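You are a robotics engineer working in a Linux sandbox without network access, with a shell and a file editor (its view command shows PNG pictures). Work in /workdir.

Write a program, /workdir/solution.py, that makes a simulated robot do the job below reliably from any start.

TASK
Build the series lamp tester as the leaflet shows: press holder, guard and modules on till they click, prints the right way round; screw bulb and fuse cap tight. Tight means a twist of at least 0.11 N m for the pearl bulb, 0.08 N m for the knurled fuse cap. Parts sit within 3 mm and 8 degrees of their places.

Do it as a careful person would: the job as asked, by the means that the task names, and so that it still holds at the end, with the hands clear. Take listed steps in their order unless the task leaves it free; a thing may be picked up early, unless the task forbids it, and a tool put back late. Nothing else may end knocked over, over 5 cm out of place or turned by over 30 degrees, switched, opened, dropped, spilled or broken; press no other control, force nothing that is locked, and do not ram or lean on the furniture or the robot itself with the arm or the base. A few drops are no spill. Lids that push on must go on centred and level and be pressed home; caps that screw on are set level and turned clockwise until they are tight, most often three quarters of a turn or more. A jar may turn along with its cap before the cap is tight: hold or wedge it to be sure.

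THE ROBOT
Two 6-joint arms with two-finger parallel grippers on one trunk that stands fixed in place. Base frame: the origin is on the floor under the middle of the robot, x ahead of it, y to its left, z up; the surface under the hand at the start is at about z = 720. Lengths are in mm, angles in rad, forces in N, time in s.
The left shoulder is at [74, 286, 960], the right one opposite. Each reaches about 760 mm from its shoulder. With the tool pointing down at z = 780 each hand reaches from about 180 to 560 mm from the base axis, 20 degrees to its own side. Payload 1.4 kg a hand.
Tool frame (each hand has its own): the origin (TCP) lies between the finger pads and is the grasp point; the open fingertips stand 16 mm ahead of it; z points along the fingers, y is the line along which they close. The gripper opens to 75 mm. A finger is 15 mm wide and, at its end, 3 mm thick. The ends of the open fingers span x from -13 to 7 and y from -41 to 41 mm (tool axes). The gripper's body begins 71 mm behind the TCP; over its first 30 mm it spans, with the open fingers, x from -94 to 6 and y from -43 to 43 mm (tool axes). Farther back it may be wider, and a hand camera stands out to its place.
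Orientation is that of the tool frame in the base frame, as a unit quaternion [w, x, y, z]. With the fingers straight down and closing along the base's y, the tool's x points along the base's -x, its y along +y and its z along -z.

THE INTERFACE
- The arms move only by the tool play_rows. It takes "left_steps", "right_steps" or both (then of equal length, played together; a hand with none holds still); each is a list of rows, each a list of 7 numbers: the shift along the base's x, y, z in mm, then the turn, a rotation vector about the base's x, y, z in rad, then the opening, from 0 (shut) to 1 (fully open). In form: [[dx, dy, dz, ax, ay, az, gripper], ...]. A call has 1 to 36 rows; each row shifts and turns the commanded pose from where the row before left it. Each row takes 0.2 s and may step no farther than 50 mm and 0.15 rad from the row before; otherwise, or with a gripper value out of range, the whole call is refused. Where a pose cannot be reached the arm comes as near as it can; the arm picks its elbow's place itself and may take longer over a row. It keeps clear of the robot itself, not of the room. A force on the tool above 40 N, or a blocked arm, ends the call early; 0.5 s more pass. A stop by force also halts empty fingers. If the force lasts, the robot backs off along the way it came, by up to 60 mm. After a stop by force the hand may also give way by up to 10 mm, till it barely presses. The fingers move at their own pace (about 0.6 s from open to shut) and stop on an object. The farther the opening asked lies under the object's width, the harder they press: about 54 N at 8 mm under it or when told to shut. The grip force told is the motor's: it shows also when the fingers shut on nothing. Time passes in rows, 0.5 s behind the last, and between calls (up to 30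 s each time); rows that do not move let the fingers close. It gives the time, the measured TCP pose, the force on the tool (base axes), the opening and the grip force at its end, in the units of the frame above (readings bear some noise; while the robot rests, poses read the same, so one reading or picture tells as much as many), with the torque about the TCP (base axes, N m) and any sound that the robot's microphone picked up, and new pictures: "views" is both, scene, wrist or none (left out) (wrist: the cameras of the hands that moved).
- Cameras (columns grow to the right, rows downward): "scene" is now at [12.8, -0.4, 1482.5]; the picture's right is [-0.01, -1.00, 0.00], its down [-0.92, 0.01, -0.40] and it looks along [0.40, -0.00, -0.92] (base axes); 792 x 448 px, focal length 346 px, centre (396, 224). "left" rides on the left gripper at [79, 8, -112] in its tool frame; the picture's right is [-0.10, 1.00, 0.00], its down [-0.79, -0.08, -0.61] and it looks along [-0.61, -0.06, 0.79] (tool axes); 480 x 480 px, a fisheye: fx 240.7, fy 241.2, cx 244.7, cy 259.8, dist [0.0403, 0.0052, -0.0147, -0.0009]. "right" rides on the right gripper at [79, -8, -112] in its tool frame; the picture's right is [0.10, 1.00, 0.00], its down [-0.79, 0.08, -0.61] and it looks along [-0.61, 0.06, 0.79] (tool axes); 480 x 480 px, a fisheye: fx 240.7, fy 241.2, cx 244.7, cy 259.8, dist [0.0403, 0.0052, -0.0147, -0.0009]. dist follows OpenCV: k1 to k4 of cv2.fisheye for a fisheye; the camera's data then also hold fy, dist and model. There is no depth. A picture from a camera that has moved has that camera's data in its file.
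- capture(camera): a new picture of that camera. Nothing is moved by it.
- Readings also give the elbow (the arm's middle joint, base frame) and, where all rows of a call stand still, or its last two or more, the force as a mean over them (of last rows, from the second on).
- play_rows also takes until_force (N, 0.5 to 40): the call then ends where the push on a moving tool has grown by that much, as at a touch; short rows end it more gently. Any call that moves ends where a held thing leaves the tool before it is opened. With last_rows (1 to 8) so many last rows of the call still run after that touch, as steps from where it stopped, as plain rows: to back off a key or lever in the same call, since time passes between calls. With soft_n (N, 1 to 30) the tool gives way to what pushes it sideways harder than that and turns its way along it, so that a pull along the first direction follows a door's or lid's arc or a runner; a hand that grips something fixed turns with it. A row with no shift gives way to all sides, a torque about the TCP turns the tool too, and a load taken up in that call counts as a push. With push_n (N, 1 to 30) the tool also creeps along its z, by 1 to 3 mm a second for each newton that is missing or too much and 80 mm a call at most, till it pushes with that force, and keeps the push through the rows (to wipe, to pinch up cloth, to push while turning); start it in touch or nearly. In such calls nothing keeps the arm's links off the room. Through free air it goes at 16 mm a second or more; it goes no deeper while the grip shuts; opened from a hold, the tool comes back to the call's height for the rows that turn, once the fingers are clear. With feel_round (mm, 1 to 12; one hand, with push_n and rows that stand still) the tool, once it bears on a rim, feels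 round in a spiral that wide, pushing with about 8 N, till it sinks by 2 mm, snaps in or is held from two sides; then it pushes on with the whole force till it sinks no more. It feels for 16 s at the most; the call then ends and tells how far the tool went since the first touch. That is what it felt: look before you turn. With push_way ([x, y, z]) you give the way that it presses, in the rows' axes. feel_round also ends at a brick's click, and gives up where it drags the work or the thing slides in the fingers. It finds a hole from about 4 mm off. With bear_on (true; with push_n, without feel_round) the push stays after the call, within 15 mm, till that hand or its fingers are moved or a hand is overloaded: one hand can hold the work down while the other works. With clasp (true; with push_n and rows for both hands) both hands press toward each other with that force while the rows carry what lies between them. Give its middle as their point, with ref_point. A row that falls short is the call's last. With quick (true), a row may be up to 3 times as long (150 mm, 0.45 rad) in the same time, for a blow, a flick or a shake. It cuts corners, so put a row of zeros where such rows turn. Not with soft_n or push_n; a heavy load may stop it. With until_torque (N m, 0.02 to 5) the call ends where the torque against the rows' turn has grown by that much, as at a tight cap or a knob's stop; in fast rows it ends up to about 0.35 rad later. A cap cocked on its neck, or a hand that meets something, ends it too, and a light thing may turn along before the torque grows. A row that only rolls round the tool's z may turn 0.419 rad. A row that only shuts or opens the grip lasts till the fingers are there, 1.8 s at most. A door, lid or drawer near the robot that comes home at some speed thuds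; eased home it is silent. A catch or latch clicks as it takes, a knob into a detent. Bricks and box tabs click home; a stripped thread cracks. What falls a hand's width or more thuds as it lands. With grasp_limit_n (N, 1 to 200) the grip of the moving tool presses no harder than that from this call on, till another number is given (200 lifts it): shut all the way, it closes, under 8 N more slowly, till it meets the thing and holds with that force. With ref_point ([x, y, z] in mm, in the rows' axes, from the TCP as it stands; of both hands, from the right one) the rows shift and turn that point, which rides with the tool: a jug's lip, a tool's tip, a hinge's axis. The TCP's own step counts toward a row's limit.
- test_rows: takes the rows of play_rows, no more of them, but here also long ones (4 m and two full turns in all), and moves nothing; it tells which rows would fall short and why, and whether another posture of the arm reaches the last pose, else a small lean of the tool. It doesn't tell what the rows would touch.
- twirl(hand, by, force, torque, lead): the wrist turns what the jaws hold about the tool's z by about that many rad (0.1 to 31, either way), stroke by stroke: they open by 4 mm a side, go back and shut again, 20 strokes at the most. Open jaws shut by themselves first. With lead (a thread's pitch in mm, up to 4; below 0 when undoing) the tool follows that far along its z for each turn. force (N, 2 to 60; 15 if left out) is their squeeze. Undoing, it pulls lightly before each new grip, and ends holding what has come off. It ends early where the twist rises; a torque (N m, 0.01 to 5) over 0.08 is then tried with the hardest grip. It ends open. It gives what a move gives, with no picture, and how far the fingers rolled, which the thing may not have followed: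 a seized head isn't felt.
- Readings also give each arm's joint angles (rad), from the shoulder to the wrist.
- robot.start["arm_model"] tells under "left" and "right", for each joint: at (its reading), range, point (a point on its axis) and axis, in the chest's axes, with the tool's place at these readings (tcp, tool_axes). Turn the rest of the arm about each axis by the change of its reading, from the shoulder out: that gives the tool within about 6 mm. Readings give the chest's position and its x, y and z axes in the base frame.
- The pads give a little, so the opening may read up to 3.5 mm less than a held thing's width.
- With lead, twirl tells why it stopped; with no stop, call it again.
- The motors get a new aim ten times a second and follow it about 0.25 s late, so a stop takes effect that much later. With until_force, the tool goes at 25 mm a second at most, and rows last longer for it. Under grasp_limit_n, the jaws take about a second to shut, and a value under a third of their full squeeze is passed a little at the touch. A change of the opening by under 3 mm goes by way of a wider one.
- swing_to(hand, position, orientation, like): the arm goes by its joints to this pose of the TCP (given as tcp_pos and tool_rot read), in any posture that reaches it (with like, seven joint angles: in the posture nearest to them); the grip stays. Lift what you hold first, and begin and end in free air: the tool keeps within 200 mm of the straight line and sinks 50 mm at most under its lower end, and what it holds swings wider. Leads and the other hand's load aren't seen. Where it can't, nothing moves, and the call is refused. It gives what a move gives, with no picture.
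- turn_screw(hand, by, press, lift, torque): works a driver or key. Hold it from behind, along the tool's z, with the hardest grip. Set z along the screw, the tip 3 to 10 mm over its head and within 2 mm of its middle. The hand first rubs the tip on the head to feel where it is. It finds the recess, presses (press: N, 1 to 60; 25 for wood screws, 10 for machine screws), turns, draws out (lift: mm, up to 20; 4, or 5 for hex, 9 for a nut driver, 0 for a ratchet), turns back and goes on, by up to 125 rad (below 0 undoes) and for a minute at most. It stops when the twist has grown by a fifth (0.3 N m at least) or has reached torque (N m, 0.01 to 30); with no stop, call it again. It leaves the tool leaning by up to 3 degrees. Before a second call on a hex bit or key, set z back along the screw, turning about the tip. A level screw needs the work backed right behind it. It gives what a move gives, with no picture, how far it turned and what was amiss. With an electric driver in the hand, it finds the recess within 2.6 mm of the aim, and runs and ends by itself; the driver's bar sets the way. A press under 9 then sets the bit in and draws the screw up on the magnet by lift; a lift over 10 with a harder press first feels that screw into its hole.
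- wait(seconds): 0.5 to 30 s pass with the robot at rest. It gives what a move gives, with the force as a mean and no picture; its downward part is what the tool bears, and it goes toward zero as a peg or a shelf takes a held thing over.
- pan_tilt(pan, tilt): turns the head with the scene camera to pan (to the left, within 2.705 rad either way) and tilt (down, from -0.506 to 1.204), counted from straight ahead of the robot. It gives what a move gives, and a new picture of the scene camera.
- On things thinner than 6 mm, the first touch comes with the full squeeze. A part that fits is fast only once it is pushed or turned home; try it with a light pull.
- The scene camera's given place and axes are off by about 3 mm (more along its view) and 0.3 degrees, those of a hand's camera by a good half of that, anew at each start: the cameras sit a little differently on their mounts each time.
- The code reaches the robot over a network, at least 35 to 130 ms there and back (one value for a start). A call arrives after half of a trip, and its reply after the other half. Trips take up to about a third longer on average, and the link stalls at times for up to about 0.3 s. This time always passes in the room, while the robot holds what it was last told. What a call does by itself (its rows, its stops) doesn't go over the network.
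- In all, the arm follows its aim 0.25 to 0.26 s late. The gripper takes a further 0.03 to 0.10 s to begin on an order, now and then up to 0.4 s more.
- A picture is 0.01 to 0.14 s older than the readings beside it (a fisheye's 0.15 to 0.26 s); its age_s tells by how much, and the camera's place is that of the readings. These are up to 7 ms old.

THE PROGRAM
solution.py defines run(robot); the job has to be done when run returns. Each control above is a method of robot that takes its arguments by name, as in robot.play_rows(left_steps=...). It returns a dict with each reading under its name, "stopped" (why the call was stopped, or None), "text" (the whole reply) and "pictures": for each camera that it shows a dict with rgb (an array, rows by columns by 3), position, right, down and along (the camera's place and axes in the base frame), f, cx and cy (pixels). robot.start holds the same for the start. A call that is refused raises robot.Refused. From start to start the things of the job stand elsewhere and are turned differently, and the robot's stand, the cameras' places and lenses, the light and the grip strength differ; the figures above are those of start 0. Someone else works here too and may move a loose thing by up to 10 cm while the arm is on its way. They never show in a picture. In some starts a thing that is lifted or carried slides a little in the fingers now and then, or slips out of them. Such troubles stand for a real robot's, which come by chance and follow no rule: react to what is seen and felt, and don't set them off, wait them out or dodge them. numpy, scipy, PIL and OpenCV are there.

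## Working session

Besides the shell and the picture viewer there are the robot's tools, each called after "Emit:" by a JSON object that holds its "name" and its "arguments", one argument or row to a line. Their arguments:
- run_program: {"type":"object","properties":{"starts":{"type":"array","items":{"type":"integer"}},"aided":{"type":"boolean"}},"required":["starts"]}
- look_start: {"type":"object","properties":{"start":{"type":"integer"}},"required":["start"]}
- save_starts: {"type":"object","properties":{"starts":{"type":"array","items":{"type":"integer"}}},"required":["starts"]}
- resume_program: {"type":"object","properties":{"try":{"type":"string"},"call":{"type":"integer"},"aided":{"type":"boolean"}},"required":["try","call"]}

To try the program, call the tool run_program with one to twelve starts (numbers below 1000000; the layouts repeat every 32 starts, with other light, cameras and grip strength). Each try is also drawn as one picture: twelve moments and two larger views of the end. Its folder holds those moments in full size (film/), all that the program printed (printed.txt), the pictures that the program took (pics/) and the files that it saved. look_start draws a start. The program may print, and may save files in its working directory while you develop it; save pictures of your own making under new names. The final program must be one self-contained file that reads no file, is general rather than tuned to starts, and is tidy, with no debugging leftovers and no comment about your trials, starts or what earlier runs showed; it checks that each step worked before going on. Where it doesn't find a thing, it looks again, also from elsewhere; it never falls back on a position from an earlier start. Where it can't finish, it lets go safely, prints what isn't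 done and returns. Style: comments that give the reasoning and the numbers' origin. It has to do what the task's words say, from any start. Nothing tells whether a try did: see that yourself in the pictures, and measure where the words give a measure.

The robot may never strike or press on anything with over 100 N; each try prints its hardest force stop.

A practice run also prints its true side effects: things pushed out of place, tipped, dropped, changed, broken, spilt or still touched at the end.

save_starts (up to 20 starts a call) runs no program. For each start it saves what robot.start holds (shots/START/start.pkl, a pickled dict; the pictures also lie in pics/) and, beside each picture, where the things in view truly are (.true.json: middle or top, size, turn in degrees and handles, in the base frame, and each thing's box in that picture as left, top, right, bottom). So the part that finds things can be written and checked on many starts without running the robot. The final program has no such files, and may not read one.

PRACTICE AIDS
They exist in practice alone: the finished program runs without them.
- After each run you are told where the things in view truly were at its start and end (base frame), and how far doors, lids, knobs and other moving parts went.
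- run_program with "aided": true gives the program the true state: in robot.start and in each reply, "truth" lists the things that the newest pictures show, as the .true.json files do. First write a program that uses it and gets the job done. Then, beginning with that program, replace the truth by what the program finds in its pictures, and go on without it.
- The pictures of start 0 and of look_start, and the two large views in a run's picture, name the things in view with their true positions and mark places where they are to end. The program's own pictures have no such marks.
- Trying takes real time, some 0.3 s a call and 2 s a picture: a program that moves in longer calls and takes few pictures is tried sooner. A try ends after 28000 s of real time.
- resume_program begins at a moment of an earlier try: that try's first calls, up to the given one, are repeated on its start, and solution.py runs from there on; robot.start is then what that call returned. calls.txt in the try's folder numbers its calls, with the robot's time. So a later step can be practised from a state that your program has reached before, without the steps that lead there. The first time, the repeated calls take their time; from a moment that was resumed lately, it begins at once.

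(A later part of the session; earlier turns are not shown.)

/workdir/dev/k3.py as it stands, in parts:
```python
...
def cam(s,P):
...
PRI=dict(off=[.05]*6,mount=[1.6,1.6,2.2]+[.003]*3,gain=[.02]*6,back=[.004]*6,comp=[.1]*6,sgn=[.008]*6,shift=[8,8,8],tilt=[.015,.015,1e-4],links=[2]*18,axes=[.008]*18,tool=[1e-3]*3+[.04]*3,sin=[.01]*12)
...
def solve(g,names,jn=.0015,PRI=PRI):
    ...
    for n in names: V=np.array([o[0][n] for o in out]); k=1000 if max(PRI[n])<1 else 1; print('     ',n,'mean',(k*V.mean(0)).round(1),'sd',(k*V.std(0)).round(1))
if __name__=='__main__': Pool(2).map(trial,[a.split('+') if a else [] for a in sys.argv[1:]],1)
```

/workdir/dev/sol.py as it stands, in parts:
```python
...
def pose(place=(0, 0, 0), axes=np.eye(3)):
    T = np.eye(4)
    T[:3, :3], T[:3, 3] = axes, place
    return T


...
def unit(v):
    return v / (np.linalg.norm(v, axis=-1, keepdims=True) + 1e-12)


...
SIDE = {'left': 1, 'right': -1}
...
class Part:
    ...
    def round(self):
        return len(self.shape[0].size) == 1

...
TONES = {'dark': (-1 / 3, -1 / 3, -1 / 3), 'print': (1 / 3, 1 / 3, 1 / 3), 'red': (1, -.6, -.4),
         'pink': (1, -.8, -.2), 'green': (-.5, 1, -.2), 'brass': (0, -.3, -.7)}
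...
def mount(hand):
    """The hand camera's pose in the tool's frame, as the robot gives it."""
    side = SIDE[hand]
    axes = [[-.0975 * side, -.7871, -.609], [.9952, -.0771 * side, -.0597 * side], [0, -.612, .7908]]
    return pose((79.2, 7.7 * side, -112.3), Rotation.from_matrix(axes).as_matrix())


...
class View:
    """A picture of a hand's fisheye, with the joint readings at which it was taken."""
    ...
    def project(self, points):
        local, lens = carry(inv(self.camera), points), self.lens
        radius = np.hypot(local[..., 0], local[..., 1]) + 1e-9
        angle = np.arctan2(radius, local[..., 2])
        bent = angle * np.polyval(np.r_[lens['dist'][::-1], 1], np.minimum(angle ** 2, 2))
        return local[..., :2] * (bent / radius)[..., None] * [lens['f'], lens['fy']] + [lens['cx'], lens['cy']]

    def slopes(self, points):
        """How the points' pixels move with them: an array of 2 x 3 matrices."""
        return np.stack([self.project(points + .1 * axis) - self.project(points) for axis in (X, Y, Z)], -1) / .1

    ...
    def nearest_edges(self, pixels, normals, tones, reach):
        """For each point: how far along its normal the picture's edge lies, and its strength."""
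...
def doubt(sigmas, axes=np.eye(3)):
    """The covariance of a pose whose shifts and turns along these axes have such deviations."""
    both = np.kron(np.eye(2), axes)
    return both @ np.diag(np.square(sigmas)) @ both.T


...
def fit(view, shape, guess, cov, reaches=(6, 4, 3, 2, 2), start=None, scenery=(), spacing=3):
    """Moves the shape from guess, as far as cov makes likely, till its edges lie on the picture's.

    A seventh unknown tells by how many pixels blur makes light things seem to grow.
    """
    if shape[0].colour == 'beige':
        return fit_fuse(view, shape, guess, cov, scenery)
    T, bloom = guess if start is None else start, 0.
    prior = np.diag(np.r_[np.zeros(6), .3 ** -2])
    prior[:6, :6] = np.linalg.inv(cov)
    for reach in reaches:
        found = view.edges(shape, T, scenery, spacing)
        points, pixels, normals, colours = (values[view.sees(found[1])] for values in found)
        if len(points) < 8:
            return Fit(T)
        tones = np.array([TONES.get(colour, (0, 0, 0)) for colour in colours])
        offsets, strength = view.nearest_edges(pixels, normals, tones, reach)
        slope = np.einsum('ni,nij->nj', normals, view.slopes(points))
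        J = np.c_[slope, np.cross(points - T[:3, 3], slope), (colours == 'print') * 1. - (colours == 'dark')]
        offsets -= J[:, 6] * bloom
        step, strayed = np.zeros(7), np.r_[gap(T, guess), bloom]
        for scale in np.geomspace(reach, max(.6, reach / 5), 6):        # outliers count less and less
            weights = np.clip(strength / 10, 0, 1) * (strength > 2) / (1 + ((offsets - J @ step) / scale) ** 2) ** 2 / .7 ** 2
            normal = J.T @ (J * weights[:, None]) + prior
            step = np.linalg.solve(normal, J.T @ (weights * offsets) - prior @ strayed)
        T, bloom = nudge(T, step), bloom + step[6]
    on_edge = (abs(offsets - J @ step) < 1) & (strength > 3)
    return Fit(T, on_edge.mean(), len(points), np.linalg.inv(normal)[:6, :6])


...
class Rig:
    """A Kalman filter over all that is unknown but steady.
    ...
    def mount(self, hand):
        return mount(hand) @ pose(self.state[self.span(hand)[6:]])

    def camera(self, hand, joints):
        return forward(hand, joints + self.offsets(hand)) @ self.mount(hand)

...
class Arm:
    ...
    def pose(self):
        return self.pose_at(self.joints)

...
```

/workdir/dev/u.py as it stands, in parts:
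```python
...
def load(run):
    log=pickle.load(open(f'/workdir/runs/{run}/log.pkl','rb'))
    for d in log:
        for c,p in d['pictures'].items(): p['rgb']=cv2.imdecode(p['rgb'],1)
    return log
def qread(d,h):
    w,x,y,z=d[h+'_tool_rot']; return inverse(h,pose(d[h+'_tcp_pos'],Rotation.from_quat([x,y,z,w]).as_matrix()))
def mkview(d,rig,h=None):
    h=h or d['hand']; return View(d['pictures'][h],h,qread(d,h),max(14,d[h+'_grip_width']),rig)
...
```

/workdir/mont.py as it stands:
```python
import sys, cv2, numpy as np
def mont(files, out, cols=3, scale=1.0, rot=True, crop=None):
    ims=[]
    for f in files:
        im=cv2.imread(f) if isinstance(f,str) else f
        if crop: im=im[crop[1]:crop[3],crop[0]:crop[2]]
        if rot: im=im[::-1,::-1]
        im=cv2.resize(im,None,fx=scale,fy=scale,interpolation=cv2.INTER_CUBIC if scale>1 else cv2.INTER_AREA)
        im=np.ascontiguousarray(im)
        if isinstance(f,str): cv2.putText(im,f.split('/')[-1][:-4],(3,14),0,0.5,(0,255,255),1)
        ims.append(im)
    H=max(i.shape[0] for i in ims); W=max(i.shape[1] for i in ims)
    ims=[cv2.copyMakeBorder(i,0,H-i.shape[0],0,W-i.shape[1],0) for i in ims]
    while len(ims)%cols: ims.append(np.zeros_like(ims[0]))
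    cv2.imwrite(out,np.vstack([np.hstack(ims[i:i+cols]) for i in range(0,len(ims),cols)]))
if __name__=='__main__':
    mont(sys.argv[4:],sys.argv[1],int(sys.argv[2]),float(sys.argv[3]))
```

```bash
cd /workdir/dev; cat > k4.py <<'EOF'
"global + per-arm parameters"
from k3 import *
import k3
PER=['off','mount','shift','tilt']
GL=dict(scale=[.02],back=[.004]*6,comp=[.1]*6,sgn=[.008]*6,links=[3]*18,tool=[3]*3+[1e-5]*3,gain=[.01]*6,tilt0=[.03]*2,shift0=[10]*3,off0=[.03]*6,mrot=[.01]*3)
def go(names,jn=.0015,show=False):
    names=['tilt0','shift0','off0']+names
    pri=dict(PRI,mount=[1.2,1.2,1.8]+[.003]*3,tilt=[.005,.007,1e-4]); sp=np.concatenate([pri[n] for n in PER]); sg=np.concatenate([GL[n] for n in names]); m=len(sp)
    sig=np.r_[np.tile(sp,len(G)),sg]; x=np.zeros(len(sig))
    def miss(s,y):
        P=dict(zip(PER+names,np.split(y,np.cumsum([len(pri[n]) for n in PER]+[len(GL[n]) for n in names])[:-1])))
        P['tilt']=P['tilt']+np.r_[P['tilt0']*[SIDE[s['hand']],1],0]; P['shift']=P['shift']+P['shift0']; P['off']=P['off']+P['off0']; P['mount']=P['mount']+np.r_[0,0,0,P.get('mrot',np.zeros(3))]
        seen=s['seen'].copy(); seen[:3,3]*=1+P.get('scale',[0])[0]
        return gap(cam(s,P)@seen,s['C'])
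    for it in range(4):
        H=np.diag(sig**-2.); b=-x/sig**2; R=[]; ev=0
        for s in S:
            i=m*G.index((s['run'],s['hand'])); idx=np.r_[i:i+m,m*len(G):len(x)]; y=x[idx]; r=miss(s,y)
            if it<2: s['J']=np.array([(miss(s,y+1e-5*e)-r)/1e-5 for e in np.eye(len(y))]).T
            J=s['J']; cov=s['cov']+J[:,:6]@J[:,:6].T*jn**2+doubt([.2,.2,.2,.0005,.0005,.0005]); w=np.linalg.inv(cov); c=r@w@r; w=w/(1+c/20)
            H[np.ix_(idx,idx)]+=J.T@w@J; b[idx]-=J.T@w@r; R.append(r); ev+=20*np.log(1+c/20)
        x=x+np.linalg.solve(H,b)
    R=np.array(R); M=x[:m*len(G)].reshape(-1,m); sd=np.sqrt(np.diag(np.linalg.inv(H)))[m*len(G):]; cuts=np.cumsum([len(GL[n]) for n in names])[:-1]
    o=f"{names[3:]} ev {ev+np.sum((x/sig)**2)+np.linalg.slogdet(H*np.outer(sig,sig))[1]:.0f} rms {R[:,:3].std(0)} {np.degrees(R[:,3:].std(0))} mount {M[:,6:9].mean(0)} {M[:,6:9].std(0)}"
    for n,v,e in zip(names,np.split(x[m*len(G):],cuts),np.split(sd,cuts)):
        k=1000 if max(GL[n])<1 else 1; o+=f'\n     {n} {(k*v).round(1)} ± {(k*e).round(1)}'
    print(o,flush=True); return M,x[m*len(G):]
if __name__=='__main__': Pool(2).map(go,[a.split('+') if a else [] for a in sys.argv[1:]],1)
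EOF
export OPENBLAS_NUM_THREADS=1; timeout 570 python3 k4.py '' scale tool back scale+back+comp+sgn scale+tool+back+comp+sgn+mrot
```

```text
[] ev 4309 rms [0.86 0.84 0.6 ] [0.14 0.18 0.14] mount [ 0.3   1.85 -1.76] [1.07 1.12 2.08]
     tilt0 [ -0.1 -16.9] ± [1.2 1.7]
     shift0 [ 0.1 -0.1 -4. ] ± [1.7 1.7 1.8]
     off0 [  0.6  14.3  -5.    5.   -4.5 -15.7] ± [10.3 10.3 10.3 10.3 10.3 10.3]
['scale'] ev 4240 rms [0.81 0.82 0.63] [0.13 0.18 0.14] mount [ 0.38  1.45 -1.63] [1.   1.01 2.09]
     tilt0 [ -0.  -16.2] ± [1.2 1.7]
     shift0 [-0.5 -0.  -2.7] ± [1.7 1.7 1.8]
     off0 [  0.6  14.8  -5.9   4.5  -4.5 -15.7] ± [10.3 10.3 10.3 10.3 10.3 10.3]
     scale [3.1] ± [0.3]
['tool'] ev 4195 rms [0.8  0.84 0.61] [0.14 0.18 0.14] mount [-0.    0.04 -0.03] [0.86 1.   2.  ]
     tilt0 [ -0.3 -16.8] ± [1.2 1.7]
     shift0 [ 0.3 -0.4 -5.8] ± [1.7 1.7 1.8]
     off0 [  0.5  13.1  -2.1   3.1  -4.5 -15.5] ± [10.3 10.3 10.3 10.3 10.3 10.3]
     tool [-0.6  0.7 -4.6 -0.  -0.   0. ] ± [0.3 0.3 0.4 0.  0.  0. ]
['back'] ev 4062 rms [0.74 0.68 0.56] [0.13 0.18 0.12] mount [ 0.34  1.79 -1.65] [1.03 1.05 1.99]
     tilt0 [  0.9 -16.7] ± [1.2 1.7]
     shift0 [-0.1 -0.1 -3.7] ± [1.7 1.7 1.8]
     off0 [  0.6  13.8  -4.8   4.4  -4.4 -15.7] ± [10.3 10.3 10.3 10.3 10.3 10.3]
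     back [-1.7 -0.4 -0.6 -0.4 -0.9 -0.5] ± [0.1 0.1 0.1 0.1 0.1 0.1]
['scale', 'back', 'comp', 'sgn'] ev 3917 rms [0.62 0.67 0.53] [0.12 0.18 0.13] mount [ 0.42  1.24 -1.21] [0.94 0.87 1.97]
     tilt0 [  0.1 -17. ] ± [1.2 1.7]
     shift0 [-0.4 -0.1 -2.5] ± [1.7 1.7 1.8]
     off0 [  0.6   8.1  -0.    2.5  -4.5 -15.8] ± [10.3 12.5 12.6 10.3 10.3 10.3]
     scale [2.9] ± [0.4]
     back [-1.7 -0.4 -0.2 -0.2 -0.6 -0.4] ± [0.1 0.1 0.1 0.1 0.1 0.1]
     comp [  0.   13.1 -15.5  19.6  17.7   0. ] ± [100.    2.9   9.7  10.5  40.3 100. ]
     sgn [ 0.   0.6 -0.   1.8  2.2  0. ] ± [8.  7.8 7.8 0.4 0.7 8. ]
['scale', 'tool', 'back', 'comp', 'sgn', 'mrot'] ev 3862 rms [0.62 0.67 0.52] [0.12 0.18 0.12] mount [-0.    0.03 -0.02] [0.81 0.79 1.84]
     tilt0 [  0.  -16.5] ± [1.2 1.7]
     shift0 [-0.2 -0.4 -4.6] ± [1.7 1.7 1.8]
     off0 [  0.7   4.8   3.8   2.5  -4.6 -14.1] ± [10.3 12.5 12.6 10.3 10.3 12.8]
     scale [2.5] ± [0.4]
     tool [-0.5  1.  -3.6  0.  -0.   0. ] ± [0.3 1.1 0.5 0.  0.  0. ]
     back [-1.7 -0.4 -0.1 -0.2 -0.5 -0.5] ± [0.1 0.1 0.1 0.1 0.1 0.1]
     comp [  0.   17.9 -25.8  11.9  12.5   0. ] ± [100.    3.    9.8  10.6  40.5 100. ]
     sgn [0.  0.3 0.3 1.6 2.  0. ] ± [8.  7.8 7.8 0.4 0.7 8. ]
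     mrot [-2.  -0.7  1.7] ± [0.8 5.4 6.9]
```

```bash
cd /workdir/dev && cat > t.py <<'EOF'
from u import *
ims=[]
for run in ('018_start34','018_start43','018_start59'):
    log=pickle.load(open(f'/workdir/runs/{run}/log.pkl','rb'))
    for h in SIDE:
        d=[d for d in log[:22] if h in d['pictures']][0]; d['pictures'][h]['rgb']=cv2.imdecode(d['pictures'][h]['rgb'],1)
        v=mkview(d,Rig(),h); v.camera=mount(h); w=d[h+'_grip_width']
        im=cv2.resize((255*(v.lens['rgb'][...,::-1]/255.)**.6).astype(np.uint8),None,fx=4,fy=4,interpolation=cv2.INTER_CUBIC)
        for s in (-1,1):
            for P in ([7,0,16],[7,3,16],[-4,0,16],[-16,0,2],[-35,0,-21],[7,0,-21],[7,14.5,-21]):
                q=v.project((np.array(P)+Y*w/2)*[1,s,1]); cv2.circle(im,tuple(int(a) for a in np.round(((q+.5)*4-.5)*16)),32,(0,0,255),-1,cv2.LINE_AA,4)
        ims.append(im[4*205:4*330,4*135:4*360])
mont(ims,'/workdir/v/a.png',2,1)
EOF
export OPENBLAS_NUM_THREADS=1; timeout 570 python3 t.py
```

```text
(no output)
```

View /workdir/v/a.png

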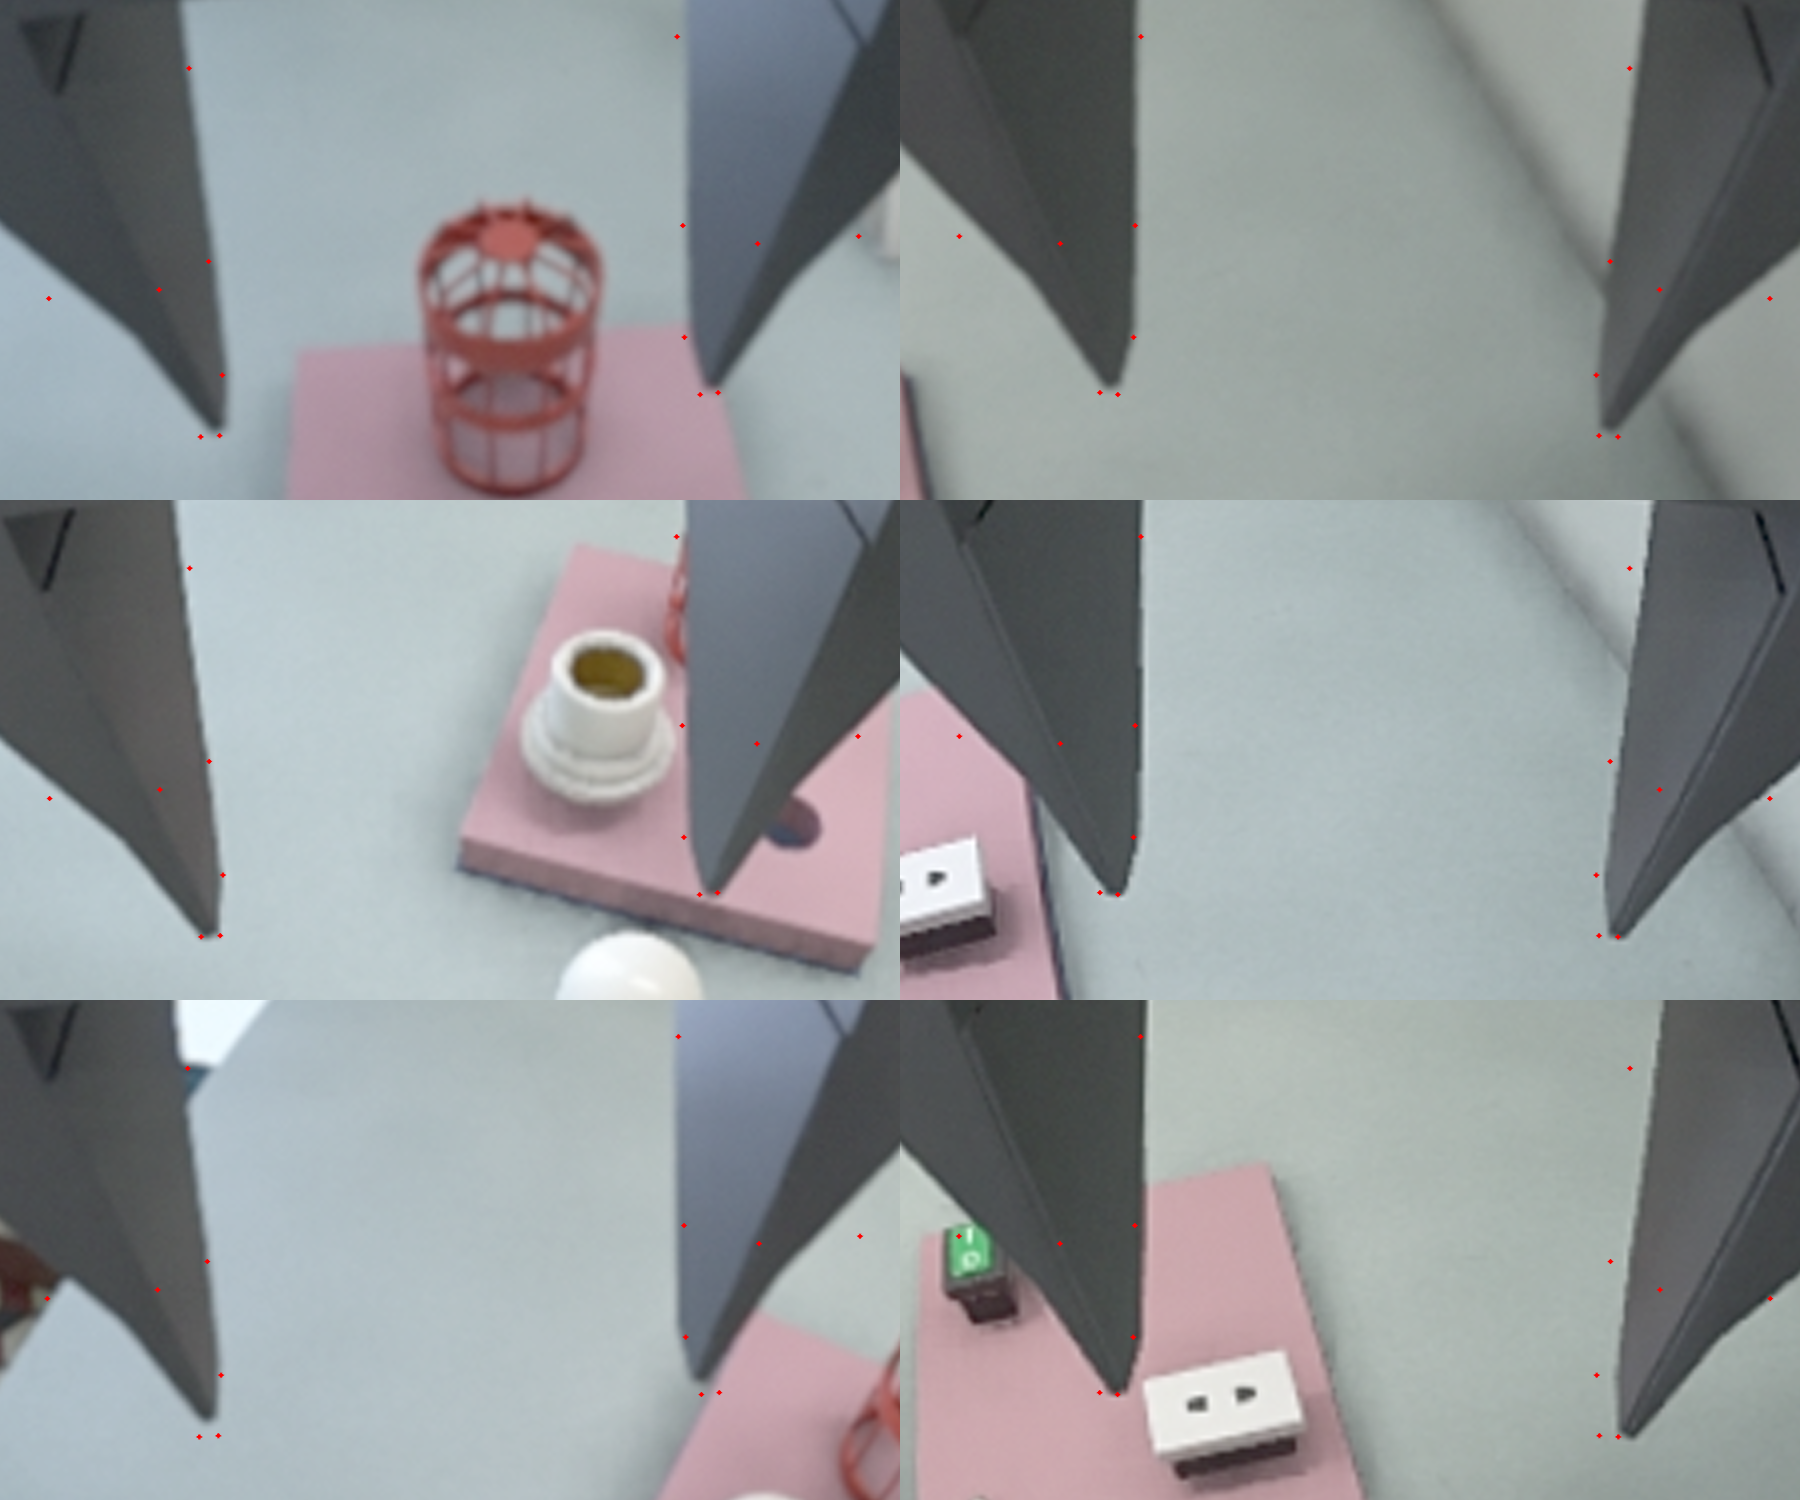

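```bash
cd /workdir/dev && cat > k5.py <<'EOF'
"mount from the fingers' edges"
from u import *
import os
if not os.path.exists('fing.pkl'):
    D=[]
    for path in sorted(glob.glob('/workdir/runs/01[4568]_*/log.pkl')):
        log=pickle.load(open(path,'rb'))
        for h in SIDE:
            L=[d for d in log[:24] if d['hand']==h and h in d['pictures'] and d[h+'_grip_width']>74]; out=[]
            for d,e in zip(L,L[1:]+[None]):
                if e is None or np.linalg.norm(np.subtract(e[h+'_tcp_pos'],d[h+'_tcp_pos']))>30: out.append((d['pictures'][h],d[h+'_grip_width']))
            D.append((path.split('/')[-2],h,out[:4]))
    pickle.dump(D,open('fing.pkl','wb'))
D=pickle.load(open('fing.pkl','rb'))
def view(h,p,w):
    v=View(dict(p,rgb=cv2.imdecode(p['rgb'],1)),h,np.zeros(6),w,Rig()); v.camera=mount(h); v.free[:]=1; return v
E=np.array([[(-7,.8,12),(-32,.8,-17)],[(7,3,13),(7,6.5,-4)]],float)
def measure(v,w,E,shift,reach):
    v.camera=mount(v.hand)@pose(shift); t=np.linspace(0,1,12)[:,None]
    P=np.array([(a+t*(b-a)+Y*w/2)*[1,s,1] for s in (-1,1) for a,b in E]); px=v.project(P)
    n=unit(np.gradient(px,axis=1)[...,::-1]*[-1,1]); out=np.array([-1,1,1,-1])[:,None,None]*-1
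    n*=np.sign(np.sum(n*(v.project(P+Y*out)-px),-1))[...,None]
    P,px,n=P.reshape(-1,3),px.reshape(-1,2),n.reshape(-1,2)
    off,g=v.nearest_edges(px,n,np.tile(TONES['dark'],(len(P),1)),reach)
    sl=np.einsum('ni,nij->nj',n,v.slopes(P))
    return off,g,-sl@v.camera[:3,:3],sl
def solve(vs,E):
    x=np.zeros(4)
    for reach in (8,4,2):
        off,g,J,sl=(np.concatenate(a) for a in zip(*[measure(v,w,E,x[:3],reach) for v,w in vs])); J=np.c_[J,-np.ones(len(J))]; off=off+x[3]; st=np.zeros(4)
        for sc in np.geomspace(reach,.5,6):
            W=np.clip(g/10,0,1)/(1+((off-J@st)/sc)**2)**2; pr=np.diag([.25,.25,.25,8])
            st=np.linalg.solve(J.T@(J*W[:,None])+pr,J.T@(W*off)-pr@x)
        x=x+st
    return x,np.median(((off-J@st)/abs(sl[:,1])).reshape(len(vs),4,12),0)
if __name__=='__main__':
    V=[(r,h,[(view(h,p,w),w) for p,w in L]) for r,h,L in D if L]; print(len(V))
    for it in range(4):
        out=[solve(vs,E) for r,h,vs in V]; M=np.array([o[0] for o in out]); m=M.mean(0)
        print('mean',m,'sd',M.std(0),[M[[h==k for _,h,_ in V]].mean(0) for k in SIDE])
        res=np.median([o[1] for o in out],0); res=(res[:2]+res[2:])/2; print(res)
        # take the mean shift and the mean residual into the model
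        v,w=V[0][2][0]; _,_,J,sl=measure(v,w,E,np.zeros(3),2); d=((J@(m[:3]*[0,1,1])-m[3])/abs(sl[:,1])).reshape(4,12); res+=(d[:2]+d[2:])/2
        for k,s in enumerate((-1,1)): c=np.polyfit(np.linspace(0,1,12),res[k],1); E[k,0,1]+=s*c[1]; E[k,1,1]+=s*(c[0]+c[1])
        print(E.round(2).tolist())
    print('single-picture scatter',np.std([solve([a],E)[0]-o[0] for (r,h,vs),o in list(zip(V,out))[::3] for a in vs],0))
    pickle.dump({(r,h):o[0] for (r,h,_),o in zip(V,out)},open('mounts.pkl','wb'))
EOF
export OPENBLAS_NUM_THREADS=1; timeout 570 python3 k5.py
```

```text
56
mean [ 0.28  0.01 -2.13 -0.26] sd [1.05 0.95 1.64 0.14] [array([ 0.19, -0.26, -2.33, -0.26]), array([ 0.37,  0.28, -1.93, -0.26])]
[[ 0.16  0.19  0.2   0.21  0.2   0.13  0.01 -0.13 -0.25 -0.41 -0.57 -0.68]
 [ 0.23  0.21  0.17  0.12  0.07  0.04 -0.   -0.05 -0.11 -0.14 -0.18 -0.23]]
[[[-7.0, -0.3, 12.0], [-32.0, 0.62, -17.0]], [[7.0, 2.63, 13.0], [7.0, 5.64, -4.0]]]
mean [ 0.27  0.01 -0.   -0.01] sd [1.04 0.93 1.71 0.16] [array([ 0.18, -0.23, -0.23, -0.01]), array([ 0.36,  0.26,  0.23, -0.01])]
[[-0.21 -0.09 -0.04  0.08  0.13  0.15  0.12  0.04  0.01 -0.03 -0.11 -0.15]
 [-0.01  0.01 -0.    0.   -0.    0.    0.01  0.   -0.    0.    0.    0.01]]
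[[[-7.0, -0.3, 12.0], [-32.0, 0.62, -17.0]], [[7.0, 2.65, 13.0], [7.0, 5.66, -4.0]]]
mean [ 0.27 -0.01 -0.01 -0.01] sd [1.04 0.93 1.71 0.16] [array([ 0.18, -0.25, -0.24, -0.01]), array([ 0.36,  0.24,  0.22, -0.01])]
[[-0.22 -0.09 -0.03  0.08  0.13  0.15  0.12  0.04  0.01 -0.03 -0.11 -0.15]
 [-0.01  0.01  0.    0.    0.    0.    0.01  0.   -0.    0.   -0.   -0.  ]]
[[[-7.0, -0.3, 12.0], [-32.0, 0.62, -17.0]], [[7.0, 2.65, 13.0], [7.0, 5.66, -4.0]]]
mean [ 0.27 -0.01 -0.01 -0.01] sd [1.04 0.93 1.71 0.16] [array([ 0.18, -0.25, -0.24, -0.01]), array([ 0.36,  0.24,  0.22, -0.01])]
[[-0.22 -0.09 -0.04  0.08  0.13  0.15  0.12  0.04  0.01 -0.03 -0.11 -0.14]
 [-0.01  0.01  0.    0.   -0.    0.    0.01  0.01 -0.    0.   -0.   -0.  ]]
[[[-7.0, -0.3, 12.0], [-32.0, 0.63, -17.0]], [[7.0, 2.65, 13.0], [7.0, 5.66, -4.0]]]
single-picture scatter [0.02 0.08 0.18 0.02]
```

```bash
cd /workdir && ls src dev runs
```

```text
dev:
__pycache__
a1.py
a10.py
a11.py
a12.py
a13.py
a14.py
a2.py
a3.py
a4.py
a5.py
a6.py
a7.py
a8.py
a9.py
b1.py
b2.py
b3.py
b4.py
b5.py
b6.py
b7.py
benches.pkl
bot.py
bun.py
bun_bulb.pkl
bun_fuse cap.pkl
bun_fuse.pkl
bun_guard.pkl
bun_lamp holder.pkl
bun_outlet.pkl
bun_switch.pkl
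bun_voltmeter.pkl
c1.py
c10.py
c2.py
c3.py
c4.py
c5.py
c6.py
c7.py
c8.py
c9.py
cal1.pkl
cams.pkl
cmds.py
core.py
ds.pkl
ds.py
e1.py
exp.py
exp2.py
final.py
fing.pkl
k.py
k1.py
k2.py
k3.py
k4.py
k5.py
mounts.pkl
parts.py
rigs.pkl
seats.pkl
see.py
sol.py
sol_s.py
t.py
u.py
v.py
wrap.py

runs:
003_start1
004_start1
005_start1
006_start1
006_start12
006_start2
006_start6
007_start1
007_start12
008_start1
008_start12
009_start1
010_start1
010_start2
010_start3
010_start5
011_start1
011_start2
011_start3
011_start5
012_start1
012_start2
012_start23
012_start3
013_start0
013_start10
013_start11
013_start13
013_start14
013_start16
013_start24
013_start25
013_start27
013_start7
013_start8
013_start9
014_start0
014_start14
014_start16
014_start17
014_start20
014_start25
014_start27
014_start29
014_start3
014_start31
014_start4
014_start9
015_start0
015_start1
015_start2
015_start9
016_start1
016_start2
016_start3
016_start4
017_start2
017_start4
017_start9
018_start32
018_start34
018_start41
018_start43
018_start45
018_start46
018_start51
018_start59

src:
build.py
p0_head.py
p1_shapes.py
p2_kit.py
p3_see.py
p4_rig.py
p5_bench.py
p6_arm.py
p7_plan.py
p8_job.py
```

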